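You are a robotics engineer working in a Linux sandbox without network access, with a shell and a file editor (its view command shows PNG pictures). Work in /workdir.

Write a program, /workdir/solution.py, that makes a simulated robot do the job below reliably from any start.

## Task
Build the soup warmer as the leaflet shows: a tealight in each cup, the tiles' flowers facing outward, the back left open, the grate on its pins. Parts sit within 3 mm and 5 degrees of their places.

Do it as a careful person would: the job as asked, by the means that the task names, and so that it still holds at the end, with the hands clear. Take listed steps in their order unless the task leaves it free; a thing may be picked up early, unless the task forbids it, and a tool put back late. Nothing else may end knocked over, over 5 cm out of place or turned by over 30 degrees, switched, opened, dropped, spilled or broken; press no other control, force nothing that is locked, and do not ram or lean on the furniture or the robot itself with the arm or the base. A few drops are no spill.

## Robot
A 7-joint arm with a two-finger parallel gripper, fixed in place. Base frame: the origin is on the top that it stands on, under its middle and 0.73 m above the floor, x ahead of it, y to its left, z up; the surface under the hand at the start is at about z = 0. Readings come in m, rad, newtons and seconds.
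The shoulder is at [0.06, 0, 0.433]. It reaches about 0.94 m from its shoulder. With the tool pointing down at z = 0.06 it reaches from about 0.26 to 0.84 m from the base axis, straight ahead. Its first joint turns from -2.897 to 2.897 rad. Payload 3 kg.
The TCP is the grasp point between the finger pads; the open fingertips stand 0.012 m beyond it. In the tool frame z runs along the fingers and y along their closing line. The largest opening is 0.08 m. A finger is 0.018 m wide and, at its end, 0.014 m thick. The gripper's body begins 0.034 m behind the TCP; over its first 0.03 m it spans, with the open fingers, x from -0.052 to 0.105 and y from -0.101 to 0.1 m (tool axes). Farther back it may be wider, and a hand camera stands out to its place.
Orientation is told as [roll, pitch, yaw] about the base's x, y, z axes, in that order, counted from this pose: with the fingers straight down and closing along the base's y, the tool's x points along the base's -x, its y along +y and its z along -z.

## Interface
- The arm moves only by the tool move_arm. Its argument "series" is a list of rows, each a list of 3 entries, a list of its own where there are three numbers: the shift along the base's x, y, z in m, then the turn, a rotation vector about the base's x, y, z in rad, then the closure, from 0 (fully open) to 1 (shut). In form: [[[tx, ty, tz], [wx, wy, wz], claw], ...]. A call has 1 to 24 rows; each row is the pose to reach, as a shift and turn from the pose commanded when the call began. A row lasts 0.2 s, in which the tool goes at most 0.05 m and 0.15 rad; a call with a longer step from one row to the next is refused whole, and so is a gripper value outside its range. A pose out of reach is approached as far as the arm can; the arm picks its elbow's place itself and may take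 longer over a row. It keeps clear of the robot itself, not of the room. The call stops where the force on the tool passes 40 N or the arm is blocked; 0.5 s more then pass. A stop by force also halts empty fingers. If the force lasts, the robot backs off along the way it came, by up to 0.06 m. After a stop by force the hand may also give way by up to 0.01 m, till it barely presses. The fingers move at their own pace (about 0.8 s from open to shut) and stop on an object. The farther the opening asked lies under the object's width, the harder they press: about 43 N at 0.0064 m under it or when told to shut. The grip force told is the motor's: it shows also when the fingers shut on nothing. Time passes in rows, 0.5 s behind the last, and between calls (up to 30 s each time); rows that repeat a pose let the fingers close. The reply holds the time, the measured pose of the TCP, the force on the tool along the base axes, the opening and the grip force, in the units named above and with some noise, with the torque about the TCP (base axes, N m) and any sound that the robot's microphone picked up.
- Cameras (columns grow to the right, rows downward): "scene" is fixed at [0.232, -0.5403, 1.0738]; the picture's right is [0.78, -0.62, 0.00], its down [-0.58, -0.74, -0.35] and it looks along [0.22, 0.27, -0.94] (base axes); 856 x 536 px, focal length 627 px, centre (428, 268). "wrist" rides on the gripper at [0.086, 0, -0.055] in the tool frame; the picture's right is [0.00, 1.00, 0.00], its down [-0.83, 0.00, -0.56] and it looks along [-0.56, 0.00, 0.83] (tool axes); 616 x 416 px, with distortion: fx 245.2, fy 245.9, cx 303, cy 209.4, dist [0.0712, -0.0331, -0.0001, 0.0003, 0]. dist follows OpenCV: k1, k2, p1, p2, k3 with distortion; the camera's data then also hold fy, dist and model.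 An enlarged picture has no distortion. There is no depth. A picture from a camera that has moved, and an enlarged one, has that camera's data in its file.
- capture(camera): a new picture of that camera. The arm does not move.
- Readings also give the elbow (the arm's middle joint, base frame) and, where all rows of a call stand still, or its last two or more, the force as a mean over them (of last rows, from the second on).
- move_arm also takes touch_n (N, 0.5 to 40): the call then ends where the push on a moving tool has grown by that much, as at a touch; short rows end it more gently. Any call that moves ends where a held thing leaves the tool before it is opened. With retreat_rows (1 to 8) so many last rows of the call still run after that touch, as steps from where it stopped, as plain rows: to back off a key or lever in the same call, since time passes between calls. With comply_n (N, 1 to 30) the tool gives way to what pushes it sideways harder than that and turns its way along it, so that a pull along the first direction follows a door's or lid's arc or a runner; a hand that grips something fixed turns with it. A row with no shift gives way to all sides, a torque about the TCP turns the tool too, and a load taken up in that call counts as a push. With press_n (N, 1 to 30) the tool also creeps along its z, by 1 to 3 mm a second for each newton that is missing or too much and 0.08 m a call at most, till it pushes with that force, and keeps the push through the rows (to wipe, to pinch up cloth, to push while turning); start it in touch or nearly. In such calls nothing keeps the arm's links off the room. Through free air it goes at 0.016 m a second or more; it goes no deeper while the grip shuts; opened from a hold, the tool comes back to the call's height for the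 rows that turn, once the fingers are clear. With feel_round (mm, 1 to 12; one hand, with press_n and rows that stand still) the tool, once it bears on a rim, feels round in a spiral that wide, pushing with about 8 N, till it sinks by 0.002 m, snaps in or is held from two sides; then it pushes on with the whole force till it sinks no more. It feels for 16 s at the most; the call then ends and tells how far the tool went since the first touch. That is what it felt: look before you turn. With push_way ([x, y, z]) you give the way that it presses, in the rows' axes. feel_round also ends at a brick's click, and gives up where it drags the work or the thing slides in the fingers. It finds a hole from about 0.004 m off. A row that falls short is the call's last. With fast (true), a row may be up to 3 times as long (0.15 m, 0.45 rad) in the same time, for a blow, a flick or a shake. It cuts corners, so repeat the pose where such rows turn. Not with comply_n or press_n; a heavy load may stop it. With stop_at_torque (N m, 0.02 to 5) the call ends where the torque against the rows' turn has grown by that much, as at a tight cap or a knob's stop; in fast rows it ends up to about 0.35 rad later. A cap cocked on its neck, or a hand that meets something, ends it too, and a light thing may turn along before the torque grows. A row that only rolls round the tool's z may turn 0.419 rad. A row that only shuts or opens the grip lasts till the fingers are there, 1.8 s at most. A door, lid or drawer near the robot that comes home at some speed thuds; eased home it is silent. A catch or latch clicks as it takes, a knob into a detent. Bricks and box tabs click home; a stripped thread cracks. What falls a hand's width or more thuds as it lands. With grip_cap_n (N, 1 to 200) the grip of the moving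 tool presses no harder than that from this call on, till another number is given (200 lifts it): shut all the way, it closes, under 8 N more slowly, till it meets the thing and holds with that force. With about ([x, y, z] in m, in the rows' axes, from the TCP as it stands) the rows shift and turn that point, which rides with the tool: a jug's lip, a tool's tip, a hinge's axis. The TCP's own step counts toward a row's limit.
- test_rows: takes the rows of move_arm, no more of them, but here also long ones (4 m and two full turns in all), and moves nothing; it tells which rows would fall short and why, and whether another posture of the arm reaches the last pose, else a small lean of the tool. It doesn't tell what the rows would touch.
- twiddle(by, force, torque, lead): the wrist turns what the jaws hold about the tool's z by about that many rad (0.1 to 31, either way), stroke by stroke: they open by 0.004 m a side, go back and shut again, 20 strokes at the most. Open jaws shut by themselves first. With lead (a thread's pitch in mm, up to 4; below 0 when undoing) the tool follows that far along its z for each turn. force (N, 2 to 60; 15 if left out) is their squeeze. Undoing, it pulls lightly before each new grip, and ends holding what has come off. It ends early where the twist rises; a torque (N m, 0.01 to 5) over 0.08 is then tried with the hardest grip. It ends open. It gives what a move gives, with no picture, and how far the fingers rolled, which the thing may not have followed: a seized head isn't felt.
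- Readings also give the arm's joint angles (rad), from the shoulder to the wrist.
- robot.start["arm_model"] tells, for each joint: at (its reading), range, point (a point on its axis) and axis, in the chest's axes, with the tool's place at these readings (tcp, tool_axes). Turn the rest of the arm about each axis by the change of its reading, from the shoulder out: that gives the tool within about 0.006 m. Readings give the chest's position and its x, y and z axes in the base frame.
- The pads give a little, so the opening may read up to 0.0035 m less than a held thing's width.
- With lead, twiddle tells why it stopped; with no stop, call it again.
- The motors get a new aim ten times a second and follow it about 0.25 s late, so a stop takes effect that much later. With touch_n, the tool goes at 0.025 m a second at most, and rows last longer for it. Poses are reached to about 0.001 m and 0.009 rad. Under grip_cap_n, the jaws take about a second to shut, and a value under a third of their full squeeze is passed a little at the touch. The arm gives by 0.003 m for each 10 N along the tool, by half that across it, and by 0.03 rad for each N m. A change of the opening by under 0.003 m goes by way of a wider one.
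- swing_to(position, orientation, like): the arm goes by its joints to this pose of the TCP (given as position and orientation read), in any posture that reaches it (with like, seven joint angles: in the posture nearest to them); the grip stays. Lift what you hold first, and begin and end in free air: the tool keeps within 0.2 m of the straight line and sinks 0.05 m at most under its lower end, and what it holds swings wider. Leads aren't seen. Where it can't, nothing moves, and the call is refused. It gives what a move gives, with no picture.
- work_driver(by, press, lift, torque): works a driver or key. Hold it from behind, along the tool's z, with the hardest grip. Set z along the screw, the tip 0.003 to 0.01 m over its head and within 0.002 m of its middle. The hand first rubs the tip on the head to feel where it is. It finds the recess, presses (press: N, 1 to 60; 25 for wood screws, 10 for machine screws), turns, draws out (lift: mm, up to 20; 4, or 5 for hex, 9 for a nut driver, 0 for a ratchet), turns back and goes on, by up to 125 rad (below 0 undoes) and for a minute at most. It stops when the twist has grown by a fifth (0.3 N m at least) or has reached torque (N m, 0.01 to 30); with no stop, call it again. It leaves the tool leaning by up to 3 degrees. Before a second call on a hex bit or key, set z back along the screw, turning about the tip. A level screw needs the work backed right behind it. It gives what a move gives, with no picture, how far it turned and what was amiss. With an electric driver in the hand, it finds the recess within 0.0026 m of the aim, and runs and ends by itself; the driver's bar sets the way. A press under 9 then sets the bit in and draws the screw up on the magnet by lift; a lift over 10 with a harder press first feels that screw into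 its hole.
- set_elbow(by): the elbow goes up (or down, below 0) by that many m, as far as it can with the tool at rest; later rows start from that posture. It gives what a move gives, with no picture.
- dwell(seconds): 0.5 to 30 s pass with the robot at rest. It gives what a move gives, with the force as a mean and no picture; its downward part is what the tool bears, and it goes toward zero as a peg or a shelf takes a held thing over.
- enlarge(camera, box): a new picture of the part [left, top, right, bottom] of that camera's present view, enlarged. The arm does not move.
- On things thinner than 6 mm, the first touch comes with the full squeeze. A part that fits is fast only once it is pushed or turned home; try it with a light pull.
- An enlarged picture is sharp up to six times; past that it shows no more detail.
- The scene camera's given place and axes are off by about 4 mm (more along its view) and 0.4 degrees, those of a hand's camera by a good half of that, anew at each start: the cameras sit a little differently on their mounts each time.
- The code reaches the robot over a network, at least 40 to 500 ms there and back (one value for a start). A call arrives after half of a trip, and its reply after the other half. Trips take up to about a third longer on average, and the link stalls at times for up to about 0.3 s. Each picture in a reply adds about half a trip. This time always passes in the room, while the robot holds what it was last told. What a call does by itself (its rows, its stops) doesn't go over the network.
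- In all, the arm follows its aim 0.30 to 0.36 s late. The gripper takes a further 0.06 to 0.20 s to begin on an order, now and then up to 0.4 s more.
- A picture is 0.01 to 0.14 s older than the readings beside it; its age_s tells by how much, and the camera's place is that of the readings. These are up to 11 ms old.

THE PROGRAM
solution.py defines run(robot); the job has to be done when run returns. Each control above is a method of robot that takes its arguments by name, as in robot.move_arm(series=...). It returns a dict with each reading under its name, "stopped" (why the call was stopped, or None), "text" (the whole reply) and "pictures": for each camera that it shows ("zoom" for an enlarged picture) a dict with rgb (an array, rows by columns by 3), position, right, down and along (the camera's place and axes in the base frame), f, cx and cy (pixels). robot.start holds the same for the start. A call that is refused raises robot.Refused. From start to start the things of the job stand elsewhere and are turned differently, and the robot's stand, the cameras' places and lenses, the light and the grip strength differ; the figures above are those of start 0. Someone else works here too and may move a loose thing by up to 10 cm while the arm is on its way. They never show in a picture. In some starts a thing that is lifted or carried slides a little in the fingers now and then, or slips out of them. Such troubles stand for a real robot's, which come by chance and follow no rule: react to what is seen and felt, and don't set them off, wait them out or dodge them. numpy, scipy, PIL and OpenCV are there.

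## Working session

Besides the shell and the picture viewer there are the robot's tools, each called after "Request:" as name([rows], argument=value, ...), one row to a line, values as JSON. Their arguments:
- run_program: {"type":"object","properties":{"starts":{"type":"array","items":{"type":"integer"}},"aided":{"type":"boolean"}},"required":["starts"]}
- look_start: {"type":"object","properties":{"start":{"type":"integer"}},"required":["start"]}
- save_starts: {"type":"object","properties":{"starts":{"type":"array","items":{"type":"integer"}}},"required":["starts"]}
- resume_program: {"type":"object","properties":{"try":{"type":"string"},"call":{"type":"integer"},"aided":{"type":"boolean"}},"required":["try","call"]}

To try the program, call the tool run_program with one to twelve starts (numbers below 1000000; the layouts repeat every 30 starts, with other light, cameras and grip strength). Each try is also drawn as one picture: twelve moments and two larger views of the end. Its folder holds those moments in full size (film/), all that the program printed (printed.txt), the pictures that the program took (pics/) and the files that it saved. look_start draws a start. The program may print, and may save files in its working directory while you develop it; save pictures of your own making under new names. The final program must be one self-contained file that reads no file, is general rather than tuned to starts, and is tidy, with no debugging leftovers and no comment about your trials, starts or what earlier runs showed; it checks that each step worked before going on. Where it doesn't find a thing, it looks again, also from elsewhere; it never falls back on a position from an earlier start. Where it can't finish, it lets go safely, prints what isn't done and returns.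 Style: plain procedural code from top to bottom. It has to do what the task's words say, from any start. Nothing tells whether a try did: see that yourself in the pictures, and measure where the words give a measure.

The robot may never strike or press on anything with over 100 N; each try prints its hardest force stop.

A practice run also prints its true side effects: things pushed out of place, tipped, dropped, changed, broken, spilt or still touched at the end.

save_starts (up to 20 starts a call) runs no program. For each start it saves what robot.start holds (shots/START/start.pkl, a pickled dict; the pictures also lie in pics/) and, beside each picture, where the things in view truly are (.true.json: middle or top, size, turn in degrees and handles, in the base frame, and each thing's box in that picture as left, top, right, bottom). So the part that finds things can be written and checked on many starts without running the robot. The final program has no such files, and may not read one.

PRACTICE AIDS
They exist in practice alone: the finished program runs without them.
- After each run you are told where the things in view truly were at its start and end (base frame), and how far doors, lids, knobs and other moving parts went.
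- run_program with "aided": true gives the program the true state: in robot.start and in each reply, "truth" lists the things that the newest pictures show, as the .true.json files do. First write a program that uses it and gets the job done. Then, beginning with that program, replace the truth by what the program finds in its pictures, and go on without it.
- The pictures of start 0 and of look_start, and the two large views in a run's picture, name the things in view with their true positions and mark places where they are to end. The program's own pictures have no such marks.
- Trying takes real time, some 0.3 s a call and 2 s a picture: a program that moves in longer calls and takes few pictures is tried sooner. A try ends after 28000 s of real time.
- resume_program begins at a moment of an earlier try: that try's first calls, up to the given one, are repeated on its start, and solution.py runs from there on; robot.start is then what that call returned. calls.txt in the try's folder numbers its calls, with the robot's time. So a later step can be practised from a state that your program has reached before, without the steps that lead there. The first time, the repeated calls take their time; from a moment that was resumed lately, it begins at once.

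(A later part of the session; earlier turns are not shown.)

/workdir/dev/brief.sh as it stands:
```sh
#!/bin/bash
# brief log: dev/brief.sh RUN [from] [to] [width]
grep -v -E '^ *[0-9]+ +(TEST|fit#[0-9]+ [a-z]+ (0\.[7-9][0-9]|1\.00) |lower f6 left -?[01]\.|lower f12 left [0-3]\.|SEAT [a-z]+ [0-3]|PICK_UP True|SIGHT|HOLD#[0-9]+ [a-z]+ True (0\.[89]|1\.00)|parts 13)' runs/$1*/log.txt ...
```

```bash
cd /workdir; dev/brief.sh 020_start141 20 999 175 | awk '/CHOOSE tile/{f=1} f' | grep -v "LOOK_AROUND\|lower f3\|touch_n': 3\|SURVEY" | head -80; dev/brief.sh 020_start129 20 999 175 | awk '/CHOOSE grate/{f=1} f' | head
```

```text
 95 CHOOSE tile cost 0.3 part (676.1 -178.5 35.3 y-44.9 t0.1) hand (676.0 -178.5 51.3 y-44.9 t0.1) -> (398.6 -143.2 63.0 y46.7 t0.0) 
106 DROPPED tile -0.33 (678.1 -141.3 96.8 y-45.2 t0.3)
106 LOSE tile (678.6 -141.7 80.4 y-45.2 t0.3)
111 fit#99 tile 0.19 [1.35 -0.68 0.72 | -0.1 0.0 0.5] E(-29.9 3.8 48.1 y0 t0)
111 fit#102 tile 0.23 [0.12 -1.67 3.95 | -0.0 0.1 -0.0] E(-5.8 33.5 55.5 y-2 t0)
111 fit#103 tile 0.24 [0.08 0.73 -1.87 | -0.4 -2.6 -0.3] E(-24.9 8.0 46.9 y-4 t0)
111 fit#104 tile 0.19 [-0.11 1.11 -1.31 | -0.9 -1.3 0.5] E(-26.7 8.9 52.5 y6 t0)
111 fit#105 tile 0.25 [0.60 1.24 -0.64 | -0.1 -0.1 -0.3] E(-28.9 12.4 46.3 y-0 t0)
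111 fit#106 tile 0.25 [0.96 -0.85 -2.25 | -0.2 -0.1 -1.8] E(-29.6 7.7 49.7 y-0 t0)
111 fit#107 tile 0.26 [1.14 -2.23 1.01 | 0.1 -0.0 0.8] E(-32.0 -0.1 48.2 y2 t0)
111 fit#108 tile 0.25 [3.52 0.88 0.33 | 1.8 -0.9 1.0] E(1.8 30.4 50.3 y3 t0)
111 fit#109 tile 0.23 [-1.03 0.03 -0.03 | -0.1 0.1 -1.6] E(-31.2 2.8 38.5 y-3 t0)
111 fit#110 tile 0.20 [-0.17 0.72 0.79 | 0.0 0.1 -1.2] E(-29.7 7.7 43.0 y-2 t0)
111 fit#111 tile 0.31 [1.63 1.54 -1.24 | 0.3 -0.4 4.3] E(5.0 26.9 39.8 y8 t0)
111 fit#112 tile 0.28 [-1.11 -0.92 1.54 | 1.2 -1.7 -0.7] E(-25.4 5.2 48.4 y-4 t0)
111 fit#113 tile 0.25 [0.41 0.31 0.10 | 0.1 0.0 1.1] E(1.0 31.8 47.5 y1 t0)
111 fit#114 tile 0.31 [1.46 0.27 -0.89 | 3.4 -0.7 0.2] E(-0.9 3.8 7.0 y5 t0)
111 fit#115 tile 0.54 [-0.53 0.68 0.07 | -1.2 -2.7 0.5] E(-6.5 -3.4 0.8 y5 t0)
111 fit#116 tile 0.58 [-0.93 -0.95 1.24 | 0.1 -0.1 -1.4] E(3.0 2.8 -6.0 y-3 t0)
111 fit#117 tile 0.58 [3.22 3.39 -4.17 | 0.1 0.2 -0.2] E(5.4 -3.2 -3.1 y0 t0)
111 fit#118 tile 0.54 [-0.40 -0.73 -2.14 | 0.1 -0.1 -0.8] E(7.4 0.3 -7.7 y2 t0)
111 fit#119 tile 0.69 [-0.29 -0.60 1.15 | 0.3 4.4 0.9] E(-1.1 -0.4 1.0 y0 t0)
111 fit#121 tile 0.41 [1.89 0.13 0.69 | 2.4 1.0 -0.5] E(9.9 -2.2 -0.1 y4 t0)
111 fit#123 tile 0.34 [0.82 -1.59 0.20 | 0.0 0.0 -1.9] E(3.1 2.9 5.3 y-4 t0)
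111 fit#124 tile 0.56 [1.85 2.04 -1.69 | 0.2 -0.1 0.6] E(5.8 -2.8 -4.3 y-0 t0)
111 fit#125 tile 0.29 [0.91 0.12 -0.24 | 0.1 -0.0 1.4] E(11.7 1.8 -3.4 y1 t0)
111 DISCOVER tile [109, 111] ['(675.7 -178.2 33.4 y-44.9 t0.1)E(-0.3 0.8 0.4 y0 t0)'] doubts []
111 CHOOSE tile cost 0.3 part (708.5 -146.0 33.3 y-44.9 t0.3) hand (708.5 -146.0 49.3 y-44.9 t0.3) -> (398.6 -143.2 63.0 y46.7 t0.0) 
127 MOVE {'touch_n': 12} z63.9 F [-0.3, -1.1, 0.7] gap 0.0036 stopped in row 13: touch
127 lower f12 left 5.9 off [-0.1 -0.79] 0.3
129 CHOOSE tile cost 0.3 part (741.3 -113.5 33.3 y-44.8 t0.3) hand (740.8 -113.1 50.1 y135.2 t6.0) -> (396.0 -51.5 63.9 y-43.3 t6.0) 
140 DROPPED tile -0.15 (798.1 -131.3 123.0 y135.2 t5.8)
140 LOSE tile (798.8 -131.8 106.9 y-44.8 t0.6)
145 DISCOVER tile [143, 145] ['(735.0 -128.4 21.8 y135.2 t118.7)E(-0.0 0.6 0.8 y-180 t118)'] doubts []
145 CHOOSE tile cost 40.6 part (735.0 -128.4 21.8 y135.2 t118.7) hand (733.8 -121.8 46.2 y100.0 t10.0) -> (648.8 -37.1 46.2 y100.0 t10.0) SLIDE
153 MOVE {'press_n': 5, 'push_way': [0, 0, -1]} z34.2 F [0.7, 0.1, 0.3] gap 0.0001 
154 LOSE tile (673.1 -66.2 21.6 y135.1 t118.1)
160 DISCOVER tile [158, 160] ['(690.5 -81.8 27.4 y95.6 t102.4)E(-1.5 1.2 5.4 y141 t91)'] doubts []
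160 CHOOSE tile cost -0.2 part (690.5 -81.8 27.4 y95.6 t102.4) hand (690.5 -81.8 50.4 y100.0 t0.0) -> (605.3 2.7 50.4 y100.0 t0.0) SLIDE
164 CHOOSE tile cost -0.3 part (691.7 -82.5 22.9 y57.0 t92.4) hand (691.7 -82.5 45.9 y130.0 t0.0) -> (606.6 2.2 45.9 y130.0 t0.0) SLIDE
172 MOVE {'press_n': 5, 'push_way': [0, 0, -1]} z24.3 F [1.5, -1.7, 4.5] gap 0.0001 
173 LOSE tile (631.5 -21.3 22.3 y50.5 t91.0)
181 DISCOVER tile [177, 181] ['(639.3 -28.3 14.0 y8.2 t87.8)E(-2.7 2.7 4.0 y52 t90)'] doubts []
181 CHOOSE tile cost 17.4 part (639.3 -28.3 14.0 y8.2 t87.8) hand (640.9 -29.4 23.5 y135.0 t17.2) -> (462.5 -79.1 63.5 y46.7 t57.0) SPOT
186 PICK_UP False gap 61.2
186 CHOOSE tile cost 19.3 part (640.2 -28.9 10.0 y-15.0 t87.6) hand (642.0 -29.9 23.4 y135.4 t18.8) -> (465.2 -76.3 64.4 y46.7 t57.0) SPOT
196 SET_DOWN
201 MOVE {'touch_n': 4} z63.1 F [-0.2, 0.5, 1.2] gap 0.0489 stopped in row 19: touch
201 lower f4 left 14.4 off [-0.02 -0.37] 0.3
202 CHOOSE tile cost 5.8 part (456.6 -85.7 58.6 y-43.5 t90.2) hand (478.4 -107.3 61.7 y-43.5 t64.5) -> (397.7 -53.1 77.8 y136.7 t26.0) 
207 fit#207 tile 0.16 [1.24 1.15 -0.70 | -0.0 1.5 0.6] E(8.7 16.8 39.9 y-69 t90)
207 fit#209 tile 0.51 [-1.42 -1.79 -0.43 | 2.0 -0.3 1.9] E(-0.6 1.2 -5.8 y91 t90)
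207 fit#210 tile 0.37 [-0.49 -0.35 -0.53 | 2.7 2.2 -0.4] E(3.0 -0.4 4.8 y94 t90)
207 fit#211 tile 0.43 [0.73 -0.63 -2.06 | 0.8 -0.9 0.8] E(1.0 4.4 4.1 y89 t90)
207 fit#212 tile 0.57 [1.32 -2.27 -2.09 | -1.1 -0.4 2.2] E(0.8 1.7 -2.8 y90 t90)
207 fit#213 tile 0.42 [1.15 -1.44 -3.33 | -2.9 0.1 1.7] E(-12.3 -3.3 -0.5 y91 t90)
207 fit#214 tile 0.41 [2.78 -0.87 0.34 | -3.9 0.9 0.1] E(0.0 2.1 8.6 y90 t90)
207 fit#215 tile 0.46 [1.56 3.27 -1.18 | 1.3 -0.7 -3.3] E(-4.2 0.8 5.3 y91 t90)
207 fit#216 tile 0.44 [0.66 -0.43 -1.52 | -0.6 0.9 -0.7] E(1.0 3.6 0.4 y90 t90)
207 fit#218 tile 0.30 [0.26 0.10 0.12 | -1.4 0.5 -0.7] E(7.0 6.8 -5.6 y90 t90)
207 fit#219 tile 0.50 [1.43 1.32 -0.83 | 1.9 4.0 0.8] E(-3.2 -1.6 -2.6 y97 t90)
209 fit#223 tile 0.09 [0.89 1.79 -0.87 | -1.9 -0.4 -3.5] E(10.3 18.6 37.9 y-62 t90)
209 fit#224 tile 0.25 [2.10 0.93 0.15 | 2.1 -0.2 0.4] E(-2.8 -4.2 1.3 y91 t90)
209 fit#226 tile 0.25 [1.37 -1.58 0.32 | -5.8 -0.1 1.3] E(-1.8 -5.6 3.3 y85 t90)
209 fit#227 tile 0.44 [-0.26 2.19 0.88 | -1.6 1.4 -0.3] E(-4.6 1.5 -0.7 y88 t90)
209 fit#228 tile 0.64 [-5.84 0.37 -2.88 | -4.3 0.6 0.7] E(-4.6 2.6 -0.9 y89 t90)
209 fit#229 tile 0.67 [-1.60 -1.24 4.23 | -0.8 -2.4 2.0] E(-0.4 -2.5 0.1 y84 t90)
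209 fit#230 tile 0.27 [1.25 -0.01 -0.36 | 0.1 -0.9 -1.4] E(-1.0 -4.4 4.2 y93 t90)
209 fit#231 tile 0.32 [-0.90 -0.63 0.16 | -0.1 1.9 -1.1] E(0.4 1.9 -5.6 y89 t90)
209 fit#233 tile 0.46 [-1.48 4.67 -1.01 | 5.9 -1.8 -4.9] E(2.3 2.2 -2.3 y89 t90)
209 fit#234 tile 0.49 [-2.73 2.65 -0.74 | -3.4 0.1 -0.7] E(-2.8 -1.1 7.3 y89 t90)
209 fit#235 tile 0.35 [-0.58 0.41 -0.70 | 1.4 -0.9 -0.7] E(4.5 5.4 -4.6 y91 t90)
210 MOVE {'touch_n': 6} z133.1 F [0.0, -0.1, 1.7] gap 0.0148 stopped in row 5: touch
210 lower f6 left 71.6 off [-0.31 0.97] 0.6
211 LOSE tile (456.6 -86.7 58.4 y-43.0 t90.1)
211 PICK_UP False gap 14.8
215 DISCOVER tile [213, 215] ['(456.6 -86.6 58.5 y-43.1 t90.2)E(-0.4 0.4 0.5 y90 t90)'] doubts []
215 CHOOSE tile cost 8.1 part (456.6 -86.6 58.5 y-43.1 t90.2) hand (478.6 -108.1 61.6 y-43.1 t64.5) -> (397.7 -53.1 77.8 y136.7 t26.0) 
219 fit#252 tile 0.13 [-0.02 -0.95 0.01 | 0.0 -0.0 -0.1] E(25.2 -13.3 -33.0 y-168 t90)
219 fit#254 tile 0.41 [0.72 -1.64 -0.98 | -4.9 -1.4 1.0] E(-8.6 -8.9 85.1 y-92 t90)
183 CHOOSE grate cost 0.2 part (300.1 208.7 19.5 y135.0 t0.1) hand (300.6 209.3 27.4 y45.0 t6.1) -> (445.4 -21.0 88.4 y45.1 t6.0) 
192 MOVE {} z370.4 F [0.2, 0.3, -0.3] gap 0.0128 mean force: [-0.24, 0.23, 0.02] / heard: thud
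193 DROPPED grate 0.31 (348.8 134.2 370.4 y44.2 t5.9)
193 LOSE grate (347.0 132.3 364.4 y134.2 t0.5)
194 LOOK_AROUND [346.96 132.35]
200 DISCOVER grate [198, 200] ['(373.0 152.8 18.4 y129.4 t7.4)E(0.0 -0.2 0.4 y0 t7)'] doubts []
200 CHOOSE grate None
200 SURVEY
215 CHOOSE grate None
215 SURVEY
```

```bash
cd /workdir; ls; wc -l src/*; cat dev/build.sh; cat dev/brief.sh
```

```text
dev
pics
runs
shots
solution.py
src
start0
v
  296 src/1_geometry.py
  565 src/2_vision.py
  271 src/3_arm.py
  169 src/4_plan.py
  377 src/5_job.py
 1678 total
#!/bin/bash
# dev/build.sh [final]
cd /workdir
cat src/*.py > solution.py
[ "$1" = final ] || cat dev/dbg.py $2 >> solution.py
python3 -m py_compile solution.py && wc -l solution.py; rm -rf __pycache__
#!/bin/bash
# brief log: dev/brief.sh RUN [from] [to] [width]
grep -v -E '^ *[0-9]+ +(TEST|fit#[0-9]+ [a-z]+ (0\.[7-9][0-9]|1\.00) |lower f6 left -?[01]\.|lower f12 left [0-3]\.|SEAT [a-z]+ [0-3]|PICK_UP True|SIGHT|HOLD#[0-9]+ [a-z]+ True (0\.[89]|1\.00)|parts 13)' runs/$1*/log.txt | awk -v a=${2:-0} -v b=${3:-9999} '$1>=a && $1<=b' | sed -E 's/ t[0-9]+ \[.*\]$//; s/ T \[[^]]*\]//; s/ +/ /g' | cut -c1-${4:-200}
```

```bash
cd /workdir; cat src/4_plan.py
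```

```text
# ---------------------------------------------------------------- choosing grips

# For each kind: its width between the fingers, how deep it enters its seat, how far above its seat
# the fingers may stop it, and how far above its seat it counts as in.
WIDTH = dict(cup=44.4 * MM, tealight=38 * MM, post=20 * MM, tile=4 * MM, grate=8 * MM)
DEPTH = dict(cup=4.5 * MM, tealight=9 * MM, post=11 * MM, tile=54 * MM, grate=8 * MM)
DROP = dict(cup=0, tealight=3.5 * MM, post=0, tile=0, grate=0)
SLACK = dict(cup=2.2 * MM, tealight=5.5 * MM, post=5 * MM, tile=20 * MM, grate=4 * MM)
PLAY = 11 * MM
LEANS = (0, 6, -6, 12, -12, 19, -19, 26, -26)
SLIDING_LEANS = (0, 10, -10, 17, -17, 24, -24, 32, -32, 40, 46, 52, 58)
STEEP = [side * lean for side in (1, -1) for lean in (35, 42, 48, 56, 64, 70, 80, 90)]


def grip_at(height, lean, depth, yaw=0):
    """The hand's pose on a part: the pads meet its axis at a height, this far from their tips."""
    return frame((0, 0, height * MM), yaw * DEG, lean * DEG) @ frame((0, 0, (12 - depth) * MM))


def grip_above(floor, lean, yaw=0):
    """A grip whose fingertips reach down to a height on the part."""
    return grip_at(floor + 5 * np.cos(lean * DEG) + 9 * abs(np.sin(lean * DEG)), lean, 5, yaw)


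def grips(kind):
    """Families of grips on a part: the width they span, a cost for makeshifts, and the hand's poses."""
    if kind in ROUND:
        floor = -2.5 if kind == "cup" else -1
        return [(WIDTH[kind], 0.6 * more, [grip_above(floor + more, lean) for lean in LEANS]) for more in (0, 2.5)]
    if kind == "post":
        usual = [grip_at(15, lean, 6) for lean in LEANS] + [grip_at(12, lean, 2) for lean in STEEP]
        along = [grip_at(height, lean, 2) for height in (22, 0, -14) for lean in STEEP if abs(lean) > 60]
        wide = LEANS + (33, -33, 39, -39, 45, -45)
        return [(20 * MM, 0, usual), (20 * MM, 1.2, along + [grip_at(24, lean, 5) for lean in LEANS]),
                (28 * MM, 5, [grip_at(17, lean, 4, 45) for lean in wide]),
                (73 * MM, 2, [frame(roll=side * 90 * DEG) @ grip_above(-7.5, lean) for lean in wide for side in (1, -1)])]
    if kind == "tile":
        edge = [(4 * MM, cost, [frame((along * MM, 0, 0)) @ grip_above(floor, lean, yaw)
                                for along in places for lean in LEANS for yaw in (0, 180)])
                for floor, places, cost in ((4, [0], 0), (16, [0], 2), (14, [-25, 25], 4))]
        across = [(50 * MM, cost, [frame(roll=face * 90 * DEG) @ grip_above(floor, lean, yaw)
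                                   for face in (1, -1) for yaw in (0, 180) for lean in (-4, -12, -20)])
                  for floor, cost in ((-5, 0), (-1, 1))]
        corner = [frame((side * 40 * MM, 0, 0)) @ grip_above(8, side * lean * np.cos(yaw * DEG), yaw)
                  for side in (1, -1) for yaw in (0, 180) for lean in (40, 50, 60)]
        return edge + across + [(4 * MM, 2, corner)]
    return [(8 * MM, cost, [grip_above(floor, lean, 90) for lean in LEANS]) for floor, cost in ((-5, 0), (-2.5, 1))]


def hand_options(part, poses, holds, gap, lift=0.0):
    """Hand poses (by grip and part pose) with their costs."""
    hands = shifted(np.array(poses)[None] @ np.array(holds)[:, None], z=lift)
    return hands, pose_costs(height_map(part), hands.reshape(-1, 4, 4), gap).reshape(hands.shape[:2])


def plan_moves(part, targets):
    """Ways to take a part to one of the targets: their cost, the grip and the hand's last pose."""
    kind, plans = part["kind"], []
    ends = [pose for target in targets for pose in alike(kind, target)]
    for width, makeshift, holds in grips(kind):
        picks, pick_costs = hand_options(part, alike(kind, part["pose"]), holds, width + PLAY)
        usable = np.isfinite(pick_costs).any(1)
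        if not usable.any():
            continue
        picks, pick_costs, holds = picks[usable], pick_costs[usable], np.array(holds)[usable]
        pick_costs += makeshift + part["failures"] * (2 + world["chance"].random(pick_costs.shape))
        places, place_costs = hand_options(part, ends, holds, width + PLAY, DROP[kind])
        twists = np.abs(polar(picks)[2][:, :, None] - polar(places)[2][:, None])
        costs = pick_costs[:, :, None] + place_costs[:, None] + 0.04 * twists
        grip, pick, place = best = np.unravel_index(costs.argmin(), costs.shape)
        if np.isfinite(costs[best]):
            plans.append(dict(cost=costs[best], part=part, grip=inv(part["pose"]) @ picks[grip, pick],
                              width=width, place=places[grip, place]))
    return plans


def plan_building(part):
    """Ways to take a part straight to a free seat."""
    return plan_moves(part, seats(part["kind"]).values())


def leaning_spots(heights):
    """Poses in which a tile stands on its end beside the base and leans on a post."""
    spots = [base()["pose"] @ frame(yaw=side * DEG) @ frame((x * MM, -82 * MM, 48 * MM), roll=-13 * DEG)
             @ frame(yaw=face * DEG, pitch=90 * DEG)
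             for side in range(0, 360, 90) for x in (-68, 68) for face in (0, 180)]
    foot = np.array([[59.5, 0, z] for z in range(-30, 31, 10)]) * MM
    return [spot for spot in spots if not lookup(heights, apply(spot, foot)).any()]


def free_spots(part):
    """Poses in which a part can be set down on the table, to be gripped anew."""
    heights = height_map(part)
    if part["kind"] == "tile" and abs(part["pose"][2, 1]) > 0.7:
        return leaning_spots(heights)
    free = (heights == 0) & (MAP_POINTS[..., 0] > 0.18)
    room = cv2.distanceTransform(free.astype(np.uint8), cv2.DIST_L2, 5) * CELL
    offset = MAP_POINTS - world["arm"]["points"][0, :2]
    score = np.minimum(room, 0.13) - 0.25 * np.abs(np.linalg.norm(offset, axis=2) - 0.5)
    score -= 0.03 * np.linalg.norm(MAP_POINTS - part["pose"][:2, 3], axis=2)
    spot = np.unravel_index(score.argmax(), score.shape)
    turns = {"post": [(0, 0), (0, -90), (35, -90), (-35, -90)],
             "tile": [(yaw, 0) for yaw in range(0, 360, 60)],
             "grate": [(0, 0), (90, 0)]}.get(part["kind"], [(0, 0)])
    poses = [frame(yaw=np.arctan2(*offset[spot][::-1]) + yaw * DEG, pitch=pitch * DEG) for yaw, pitch in turns]
    return [shifted(pose, *MAP_POINTS[spot], height_under(part["kind"], pose)) for pose in poses]


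def plan_stopovers(part):
    """Ways to set a part down on the open table, rated also by how it can go on from there."""
    plans, before = [], dict(part)
    for spot in free_spots(part):
        ways = plan_moves(part, [spot])
        part.update(pose=spot, failures=0)
        onward = min([plan["cost"] for plan in plan_building(part)] + [30]) if ways else None
        part.update(before)
        if ways and (onward < 30 or apart(part["pose"], spot) > 0.05):
            plans += [dict(plan, cost=2 + plan["cost"] + onward, spots=[spot]) for plan in ways]
    return plans


def grip_costs(part, poses):
    """For each of these poses of a part, the cost of the easiest grip on it."""
    ends = [end for pose in poses for end in alike(part["kind"], pose)]
    costs = [makeshift + hand_options(part, ends, holds, width + PLAY)[1].min(0)
             for width, makeshift, holds in grips(part["kind"])]
    return np.min(costs, axis=0).reshape(len(poses), -1).min(1)


def slide_shifts(part, heights):
    """The ways along which a part can be slid, and how much room it has at their ends."""
    kind, pose = part["kind"], part["pose"]
    half = height_under(kind, pose)
    free = (heights < max(pose[2, 3] - half, 5 * MM * (kind == "tile")) + 4 * MM).astype(np.uint8)
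    room = cv2.distanceTransform(free, cv2.DIST_L2, 5) * CELL
    body = apply(pose, 0.9 * surface_points(KINDS[kind]["solids"], 6 * MM))
    shifts = np.vstack([length * MM * ring(24) for length in (13, 25, 45, 70)])
    paths = shifts[:, None] * np.linspace(0.1, 1, 10)[:, None]
    level = np.ptp(lookup(world["ground"], pose[:3, 3] + paths), axis=1) == 0
    shifts = shifts[level & (half < 15 * MM) & (lookup(room, body + paths[:, :, None]).min((1, 2)) > 0)]
    if kind == "tile" and half < 22 * MM:
        # Lengthwise a tile also comes off whatever it leans on.
        shifts = np.vstack([shifts, np.outer([120, -120, 80, -80], unit(pose[:3, 0] * [1, 1, 0])) * MM])
    return shifts, lookup(room, body + shifts[:, None]).min(1)


def plan_slides(part):
    """Ways to slide a low part under the closed fingertips to where it is easier to grip."""
    pose, heights, plans = part["pose"], height_map(part), []
    shifts, room = slide_shifts(part, heights)
    top = pose[:3, 3] + [0, 0, min(height_under(part["kind"], pose), 11 * MM)]
    hands = np.array([frame(top, yaw * DEG, lean * DEG) @ frame((-9 * MM * np.sign(lean), 0, 12 * MM))
                      for yaw in range(0, 360, 10) for lean in SLIDING_LEANS])
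    starts = pose_costs(heights, hands, 0) + part["failures"] * world["chance"].random(len(hands))
    hands, starts = hands[np.isfinite(starts)], starts[np.isfinite(starts)]
    if not len(shifts) or not len(hands):
        return plans
    ends = np.array([shifted(pose, *shift) for shift in shifts])
    onward = grip_costs(part, ends)
    worthwhile = (onward + 4 <= grip_costs(part, [pose])) | (part["failures"] % 3 == 2)
    onward = np.minimum(onward, 40) + 10 * np.abs(polar(ends)[1] - 0.5) - 30 * np.minimum(room, 0.06) + 50 * (room == 0)
    for way in [way for way in np.argsort(onward) if worthwhile[way]][:10]:
        costs = (starts + pose_costs(heights, shifted(hands, *shifts[way]), 0)) / 2
        hand = hands[costs.argmin()]
        plans.append(dict(cost=costs.min() + onward[way], part=part, grip=inv(pose) @ hand, slide=shifts[way],
                          place=shifted(hand, *shifts[way])))
    return [plan for plan in plans if np.isfinite(plan["cost"])]
```

```bash
cd /workdir; cat src/5_job.py
```

```text
# ---------------------------------------------------------------- finding things

SURVEY = [(1.5, 0.3, 0.45), (0.75, 0.3, 0.45), (0, 0.3, 0.45), (-0.8, 0.3, 0.4),
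          (-0.6, 0.54, 0.2), (0, 0.54, 0.2), (0.6, 0.54, 0.2)]
LOOSE = ("grate", "post", "cup", "tile", "tealight")


def survey():
    """Pictures of the whole table from high up; each round takes them from other places."""
    shift, twist = [(0, 0), (-0.3, 0.9), (-0.15, -0.9)][world["surveys"] % 3]
    world["surveys"] += 1
    views = []
    for bearing, radius, pitch in SURVEY:
        place = world["arm"]["points"][0] + radius * frame(yaw=bearing + shift)[:3, 0]
        travel(frame((*place[:2], 0.42), bearing + shift + twist, 0.3 if twist else pitch))
        views.append(make_view(world["robot"].capture(camera="wrist")["pictures"]["wrist"]))
    return views


def look_around(place, bearing, slope=55 * DEG, distance=0.24):
    """Pictures of a place on the table from two sides."""
    target, views = np.array([place[0], place[1], 25 * MM]), []
    for turn in (-35, 35):
        if look_from(target, bearing + turn * DEG, slope, distance, views):
            views.append(look())
    return views


def move_base(pose):
    for part in world["parts"]:
        if part["slot"] is not None:
            part["pose"] = pose @ inv(base()["pose"]) @ part["pose"]
    base()["pose"] = pose


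def calibrate(overviews):
    """Measures the base from several sides, and with it how the camera sits on the hand."""
    views, middle = [], base()["pose"][:3, 3] + [0, 0, 11 * MM]
    for turn, slope, distance in ((0, 55, 0.26), (-80, 65, 0.2), (90, 75, 0.22), (170, 55, 0.24)):
        if look_from(middle, polar(base()["pose"])[0] + turn * DEG, slope * DEG, distance, views):
            views.append(look_closely(apply(base()["pose"], extent("base"))))
    if len(views) < 2:
        return False
    pose, sigma = base()["pose"], [0.01, 0.01, 0.02 * MM, 2e-4, 2e-4, 0.1] + [5 * MM] * 3 + [0.01] * 3
    for reach in (8 * MM, 2 * MM):
        pose, share = fit(base(), views + overviews, pose, sigma, reach)
    move_base(label_in_front(base(), views, pose))
    return share > 0.75


def check_base(view):
    """Keeps track of the base, and looks for it if it is not in its place. Tells whether it was."""
    pose, share = fit(base(), [view], base()["pose"], [MM, MM, 0.02 * MM, 2e-4, 2e-4, 0.01], 3 * MM)
    in_place, merit = share > 0.6, np.inf
    if not in_place:
        near = base()["pose"][:3, 3]
        pose, merit = locate(base(), look_around(near, polar(frame(near))[0], 68 * DEG, 0.33), near, 0.12)
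    if merit > FOUND:
        move_base(pose)
    return in_place


def measure(part, views):
    """Refines the pose of a resting part. Tells whether it is still there."""
    pose, merit = fit_resting(part, views, part["pose"])
    if merit < 1.6:
        other, other_merit = locate(part, views, part["pose"][:2, 3], 25 * MM)
        if other_merit > merit + 0.2:
            pose, merit = other, other_merit
    # Seen edge-on, a tile does not show which way it faces.
    if merit < FOUND or part["kind"] == "tile" and pose[:3, 1] @ part["pose"][:3, 1] < 0:
        return False
    part["pose"] = pose
    return True


def find_missing(views):
    """Looks for missing parts in these pictures, then closely where one was last seen or may lie."""
    doubts = {kind: discover(kind, views) for kind in LOOSE}
    for kind in LOOSE:
        places = [(part["pose"][:2, 3], None) for part in world["lost"] if part["kind"] == kind]
        if kind == "tile":
            places += [(tile["pose"][:2, 3], heading(tile["pose"]) + 90 * DEG) for tile in loose(kind)[:2]]
        for place, bearing in (places + [(place, None) for place in doubts[kind]])[:4]:
            if missing(kind):
                closer = look_around(place, polar(frame((*place, 0)))[0] if bearing is None else bearing)
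                for part in loose(kind):
                    if np.linalg.norm(part["pose"][:2, 3] - place) < 0.1 and len(closer) > 1:
                        measure(part, closer)
                discover(kind, closer)
    world["lost"] = []


def get_bearings():
    """Maps the table, calibrates the camera and finds the parts. Tells whether the base was found."""
    while world["surveys"] < 3:
        views = survey()
        world.update(parts=[], tall=np.zeros_like(world["tall"]), mount=np.eye(4))
        learn_wood(views)
        map_mats(views)
        discover("base", views)
        map_tall_things(views)
        if parts_of("base") and calibrate(views):
            map_mats(views)
            map_holders(views)
            map_tall_things(views)
            find_missing([cover_tall_things(view) for view in views])
            return True
    return False


def take_stock(view):
    """Strikes off the loose parts whose places a picture shows bare, and adds those it shows anew."""
    for kind in ("grate", "post", *ROUND):
        for part in loose(kind):
            if colour_share(part, [view], part["pose"], ["wood", "blue"]) > 0.7:
                lose(part)
        discover(kind, [view])


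# ---------------------------------------------------------------- picking and placing

def choose(kind):
    """The next part of a kind, and how to take it. Fallen ones go first, while most seats are free."""
    upright = [min(map(tilt, alike(kind, part["pose"]))) < 20 * DEG and apart(part["pose"], base()["pose"]) > 0.11 for part in loose(kind)]
    fallen = [part for part, stands in zip(loose(kind), upright) if not stands]
    others = [part for part, stands in zip(loose(kind), upright) if stands]
    for parts in (fallen, others):
        plans = [plan for part in parts for plan in plan_building(part)]
        if all(plan["cost"] > 7 for plan in plans):
            plans += [plan for part in parts for plan in plan_stopovers(part)]
        if all(plan["cost"] > 14 for plan in plans):
            plans = [plan for part in parts for plan in plan_slides(part)] or plans
        if plans:
            return min(plans, key=lambda plan: plan["cost"])
    return None


def holding():
    return world["gap"] > 0.8 * WIDTH[world["held"]["kind"]] - MM


def lower_to(pose, stride, force, settle=0):
    """Lines the hand up over a pose and lowers it until it touches. Gives the height that is left."""
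    follow([shifted(pose, z=world["hand"][2, 3] - pose[2, 3]), pose], stride, settle, touch_n=force)
    return world["hand"][2, 3] - pose[2, 3]


def sight(plan, gap):
    """Looks at a part from above and again from close by. Tells whether it can be taken as planned."""
    part, kind = plan["part"], plan["part"]["kind"]
    planned, views = part["pose"], []
    ask_gap(max(gap, 30 * MM))
    # From above a tile shows only its edge, so it is looked at from the front first.
    if kind == "tile" and look_from(planned[:3, 3], heading(planned) + 90 * DEG, 60 * DEG, 0.22):
        views.append(look())
    for close in (False, True):
        hover = part["pose"] @ plan["grip"]
        hover[2, 3] = planned[2, 3] + height_under(kind, planned) + (24 if close else 80) * MM
        arrived = follow([hover], touch_n=6) if close else travel(hover)
        views.append(look_closely(apply(part["pose"], extent(kind, 6 * MM))) if close else look())
        if not close:
            take_stock(views[-1])
        if not any(other is part for other in world["parts"]):
            return False
        if not (arrived and measure(part, views)):
            part["failures"] += 1
            lose(part)
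            return False
        if apart(part["pose"], planned) > 8 * MM or askew(part["pose"], planned) > 10 * DEG:
            return False
        if not np.isfinite(crowding(height_map(part), (part["pose"] @ plan["grip"])[None], gap)[0]):
            return False
        ask_gap(gap)
    return not take_seat(part)


def pick_up(plan):
    """Goes to a part and grips it. Tells whether the fingers hold it."""
    part = plan["part"]
    if not sight(plan, plan["width"] + PLAY):
        return False
    part["failures"] += 1
    if lower_to(part["pose"] @ plan["grip"], 4 * MM, 6, settle=1) > 2.5 * MM:
        follow([shifted(world["hand"], z=40 * MM)])
        lose(part)
        return False
    hold = inv(plan["grip"])
    hold[[0, 2], 3] = (inv(world["hand"]) @ part["pose"])[[0, 2], 3]
    ask_gap(0)
    follow([world["hand"]])
    world.update(held=part, hold=hold)
    if not holding() or world["gap"] > plan["width"] + 2 * MM:
        let_go()
        lose(part)
    return world["held"] is not None


def slide(plan):
    """Presses the closed fingertips lightly on a part and draws it to where it can be gripped."""
    part = plan["part"]
    if sight(plan, 0):
        lower_to(shifted(part["pose"] @ plan["grip"], z=-12 * MM), 2 * MM, 3)
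        start = world["hand"]
        arrived = follow([shifted(start, *plan["slide"])], 4 * MM, press_n=5, push_way=[0, 0, -1])
        part["failures"] = 0 if arrived else part["failures"] + 1
        part["pose"] = shifted(part["pose"], *(world["hand"] - start)[:2, 3])
        follow([shifted(world["hand"], z=z * MM) for z in (5, 80)])
        lose(part)


def let_go():
    """Opens the fingers and lifts them clear."""
    ask_gap(max(world["gap"], WIDTH[world["held"]["kind"]]) + PLAY)
    world["held"] = None
    for _ in range(2):
        if follow([shifted(world["hand"], z=z * MM) for z in (0, 0, 0, 5, 15, 30, 70)], 25 * MM):
            break


def measure_hold():
    """Measures how the part sits in the fingers, where it may have slid. Tells whether it was seen."""
    part = world["held"]
    around = apply(part["pose"], extent(part["kind"], 4 * MM))
    view = look_closely(np.vstack([around, around - [0, 0, 14 * MM]]))
    hand, sigma = view["hand"], [1.5 * MM, 0.3 * MM, 1.5 * MM, 0.4 * DEG, 2 * DEG, 0.4 * DEG]
    down = unit(hand[2, :3] * [-1, 0, -1])
    best, best_share = fit(part, [view], hand @ world["hold"], sigma, 2.5 * MM, hand)
    for turn in (0, -8, 8, -18, 18):
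        for slide in (0, 4, 8, 12, 16, 21, -4, -9) if best_share < 0.8 else ():
            start = hand @ frame(down * slide * MM, pitch=turn * DEG) @ world["hold"]
            pose, share = fit(part, [view], start, sigma, 2.5 * MM, hand)
            if share > best_share + 0.02:
                best, best_share = pose, share
    if best_share > 0.5:
        world["hold"], part["pose"] = inv(hand) @ best, best
    return best_share > 0.5


def best_place(targets):
    """For the part as it is held: the easiest of its poses on these targets, or None."""
    part = world["held"]
    ends = [pose for target in targets for pose in alike(part["kind"], target)]
    hands, costs = hand_options(part, ends, [inv(world["hold"])], world["gap"] + PLAY, DROP[part["kind"]] + MM)
    costs = costs[0] + [30 * np.linalg.norm((hand - world["hand"])[:2, 3]) + 4 * askew(hand, world["hand"])
                        for hand in hands[0]]
    return ends[costs.argmin()] if np.isfinite(costs.min()) else None


def insert(target):
    """Lowers the held part into its seat, feeling for the way if it catches. Tells whether it is in."""
    kind = world["held"]["kind"]
    depth, slack = DEPTH[kind], SLACK[kind]
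    planned = target @ inv(world["hold"])
    ready = shifted(planned, z=depth + (12 if kind == "tile" else 4) * MM)
    if lower_to(ready, 5 * MM, 6, settle=2) > 2 * MM or not holding() or not measure_hold():
        return False
    place = target @ inv(world["hold"])
    if apart(place, planned) > 2.5 * MM:
        return False
    beyond = max(2 * MM, slack / 4)
    if lower_to(shifted(place, z=-beyond), 2 * MM, 12) - beyond > slack and holding():
        note(world["robot"].move_arm(series=rows_to([world["hand"]] * 12), press_n=12, feel_round=3,
                                     push_way=[0, 0, -1]))
    return holding() and world["hand"][2, 3] - place[2, 3] < slack


def check_seat(part, seat):
    """Looks whether a part that was let go sits in its place; if not, it counts as loose again."""
    view = look_closely(apply(seat, extent(part["kind"], 8 * MM)))
    part["pose"], share = fit(part, [view], seat, [MM, MM, MM, 2 * DEG, 2 * DEG, 2 * DEG], 3 * MM)
    if share < 0.65 or not take_seat(part):
        part["pose"] = seat
        if measure(part, look_around(seat[:3, 3], polar(seat)[0], 60 * DEG, 0.22)):
            take_seat(part)
        else:
            lose(part)


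def put_in(plan):
    """Carries the held part to its seat, lines it up by sight, lowers it and lets it go."""
    part, kind = plan["part"], plan["part"]["kind"]
    rise = DEPTH[kind] + 40 * MM
    above = shifted(plan["place"], z=rise)
    for _ in range(6):
        if apart(above, world["hand"]) > 2 * MM or askew(above, world["hand"]) > 2 * DEG:
            travel(above)
        if not holding():
            return
        in_place = check_base(look())
        target = best_place(seats(kind).values()) if holding() and measure_hold() else None
        if target is None:
            return
        above = shifted(target @ inv(world["hold"]), z=rise)
        if in_place and np.linalg.norm((above - world["hand"])[:2, 3]) < 10 * MM and askew(above, world["hand"]) < 8 * DEG:
            if insert(target):
                let_go()
                return check_seat(part, target)
            follow([shifted(world["hand"], z=above[2, 3] - world["hand"][2, 3])], 15 * MM)


def set_down(spots):
    """Sets the held part down on the open table, squarely as it is seen in the fingers."""
    part = world["held"]
    for _ in range(3):
        target, hold = best_place(spots), world["hold"]
        target = shifted(part["pose"], *(spots[0] - part["pose"])[:3, 3]) if target is None else target
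        travel(shifted(target @ inv(hold), z=30 * MM))
        if not holding():
            return
        if not measure_hold() or apart(hold, world["hold"]) < 6 * MM and askew(hold, world["hold"]) < 6 * DEG:
            break
    lower_to(shifted(target @ inv(world["hold"]), z=-15 * MM), 2 * MM, 4)
    if holding():
        let_go()
        part["pose"][2, 3], part["failures"] = height_under(part["kind"], part["pose"]), 0


def inspect():
    """Looks the warmer over from two sides. A tile that faces inward, or a part that is gone, is lost."""
    views = look_around(base()["pose"][:3, 3], polar(base()["pose"])[0], 58 * DEG, 0.28)
    for part in parts_of("tealight") + parts_of("post") + parts_of("tile") if len(views) > 1 else ():
        poses = np.array([part["pose"], part["pose"] @ frame(yaw=np.pi)])
        as_built, reversed_ = agreement(colour_maps(part, views, part["pose"][:3, 3]), poses)
        if part["kind"] == "tile" and reversed_ > as_built or fit_resting(part, views, part["pose"])[1] < 0.7:
            lose(part)


def build():
    """Puts in one part after the other, as long as there is one to be found and a way to take it."""
    inspected = False
    for _ in range(48):
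        kind = next((kind for kind in SLOTS if seats(kind)), None)
        if kind is None:
            return
        if kind == "grate" and not inspected:
            inspect()
        inspected = kind == "grate"
        if world["lost"]:
            find_missing([])
            continue
        unseen = any(missing(kind) for kind in LOOSE) and world["surveys"] < 2
        plan = None if unseen else choose(kind)
        if plan is None:
            if world["surveys"] >= 4:
                return
            find_missing([cover_tall_things(view) for view in survey()])
        elif "slide" in plan:
            slide(plan)
        elif pick_up(plan):
            if "spots" not in plan:
                put_in(plan)
            if world["held"] and holding():
                set_down(plan.get("spots") or free_spots(plan["part"]))
            if world["held"]:
                lose(world["held"])
                let_go()


def run(robot):
    empty = np.zeros(MAP_POINTS.shape[:2], np.float32)
    world.update(robot=robot, parts=[], lost=[], held=None, hold=None, claw=0.0, mount=np.eye(4), surveys=0,
                 chance=np.random.default_rng(0),
                 ground=empty, holders=empty, tall=empty + 0.3)
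    note(robot.start)
    learn_arm(robot.start)
    learn_lens(robot.start["pictures"]["wrist"])
    if not get_bearings():
        print("Nothing is done: the base was not found.")
        return
    build()
    follow([shifted(world["hand"], z=0.1)])
    for kind in SLOTS:
        if seats(kind):
            print(f"Not done: {len(seats(kind))} of {len(SLOTS[kind])} {kind}s are not in place.")
```

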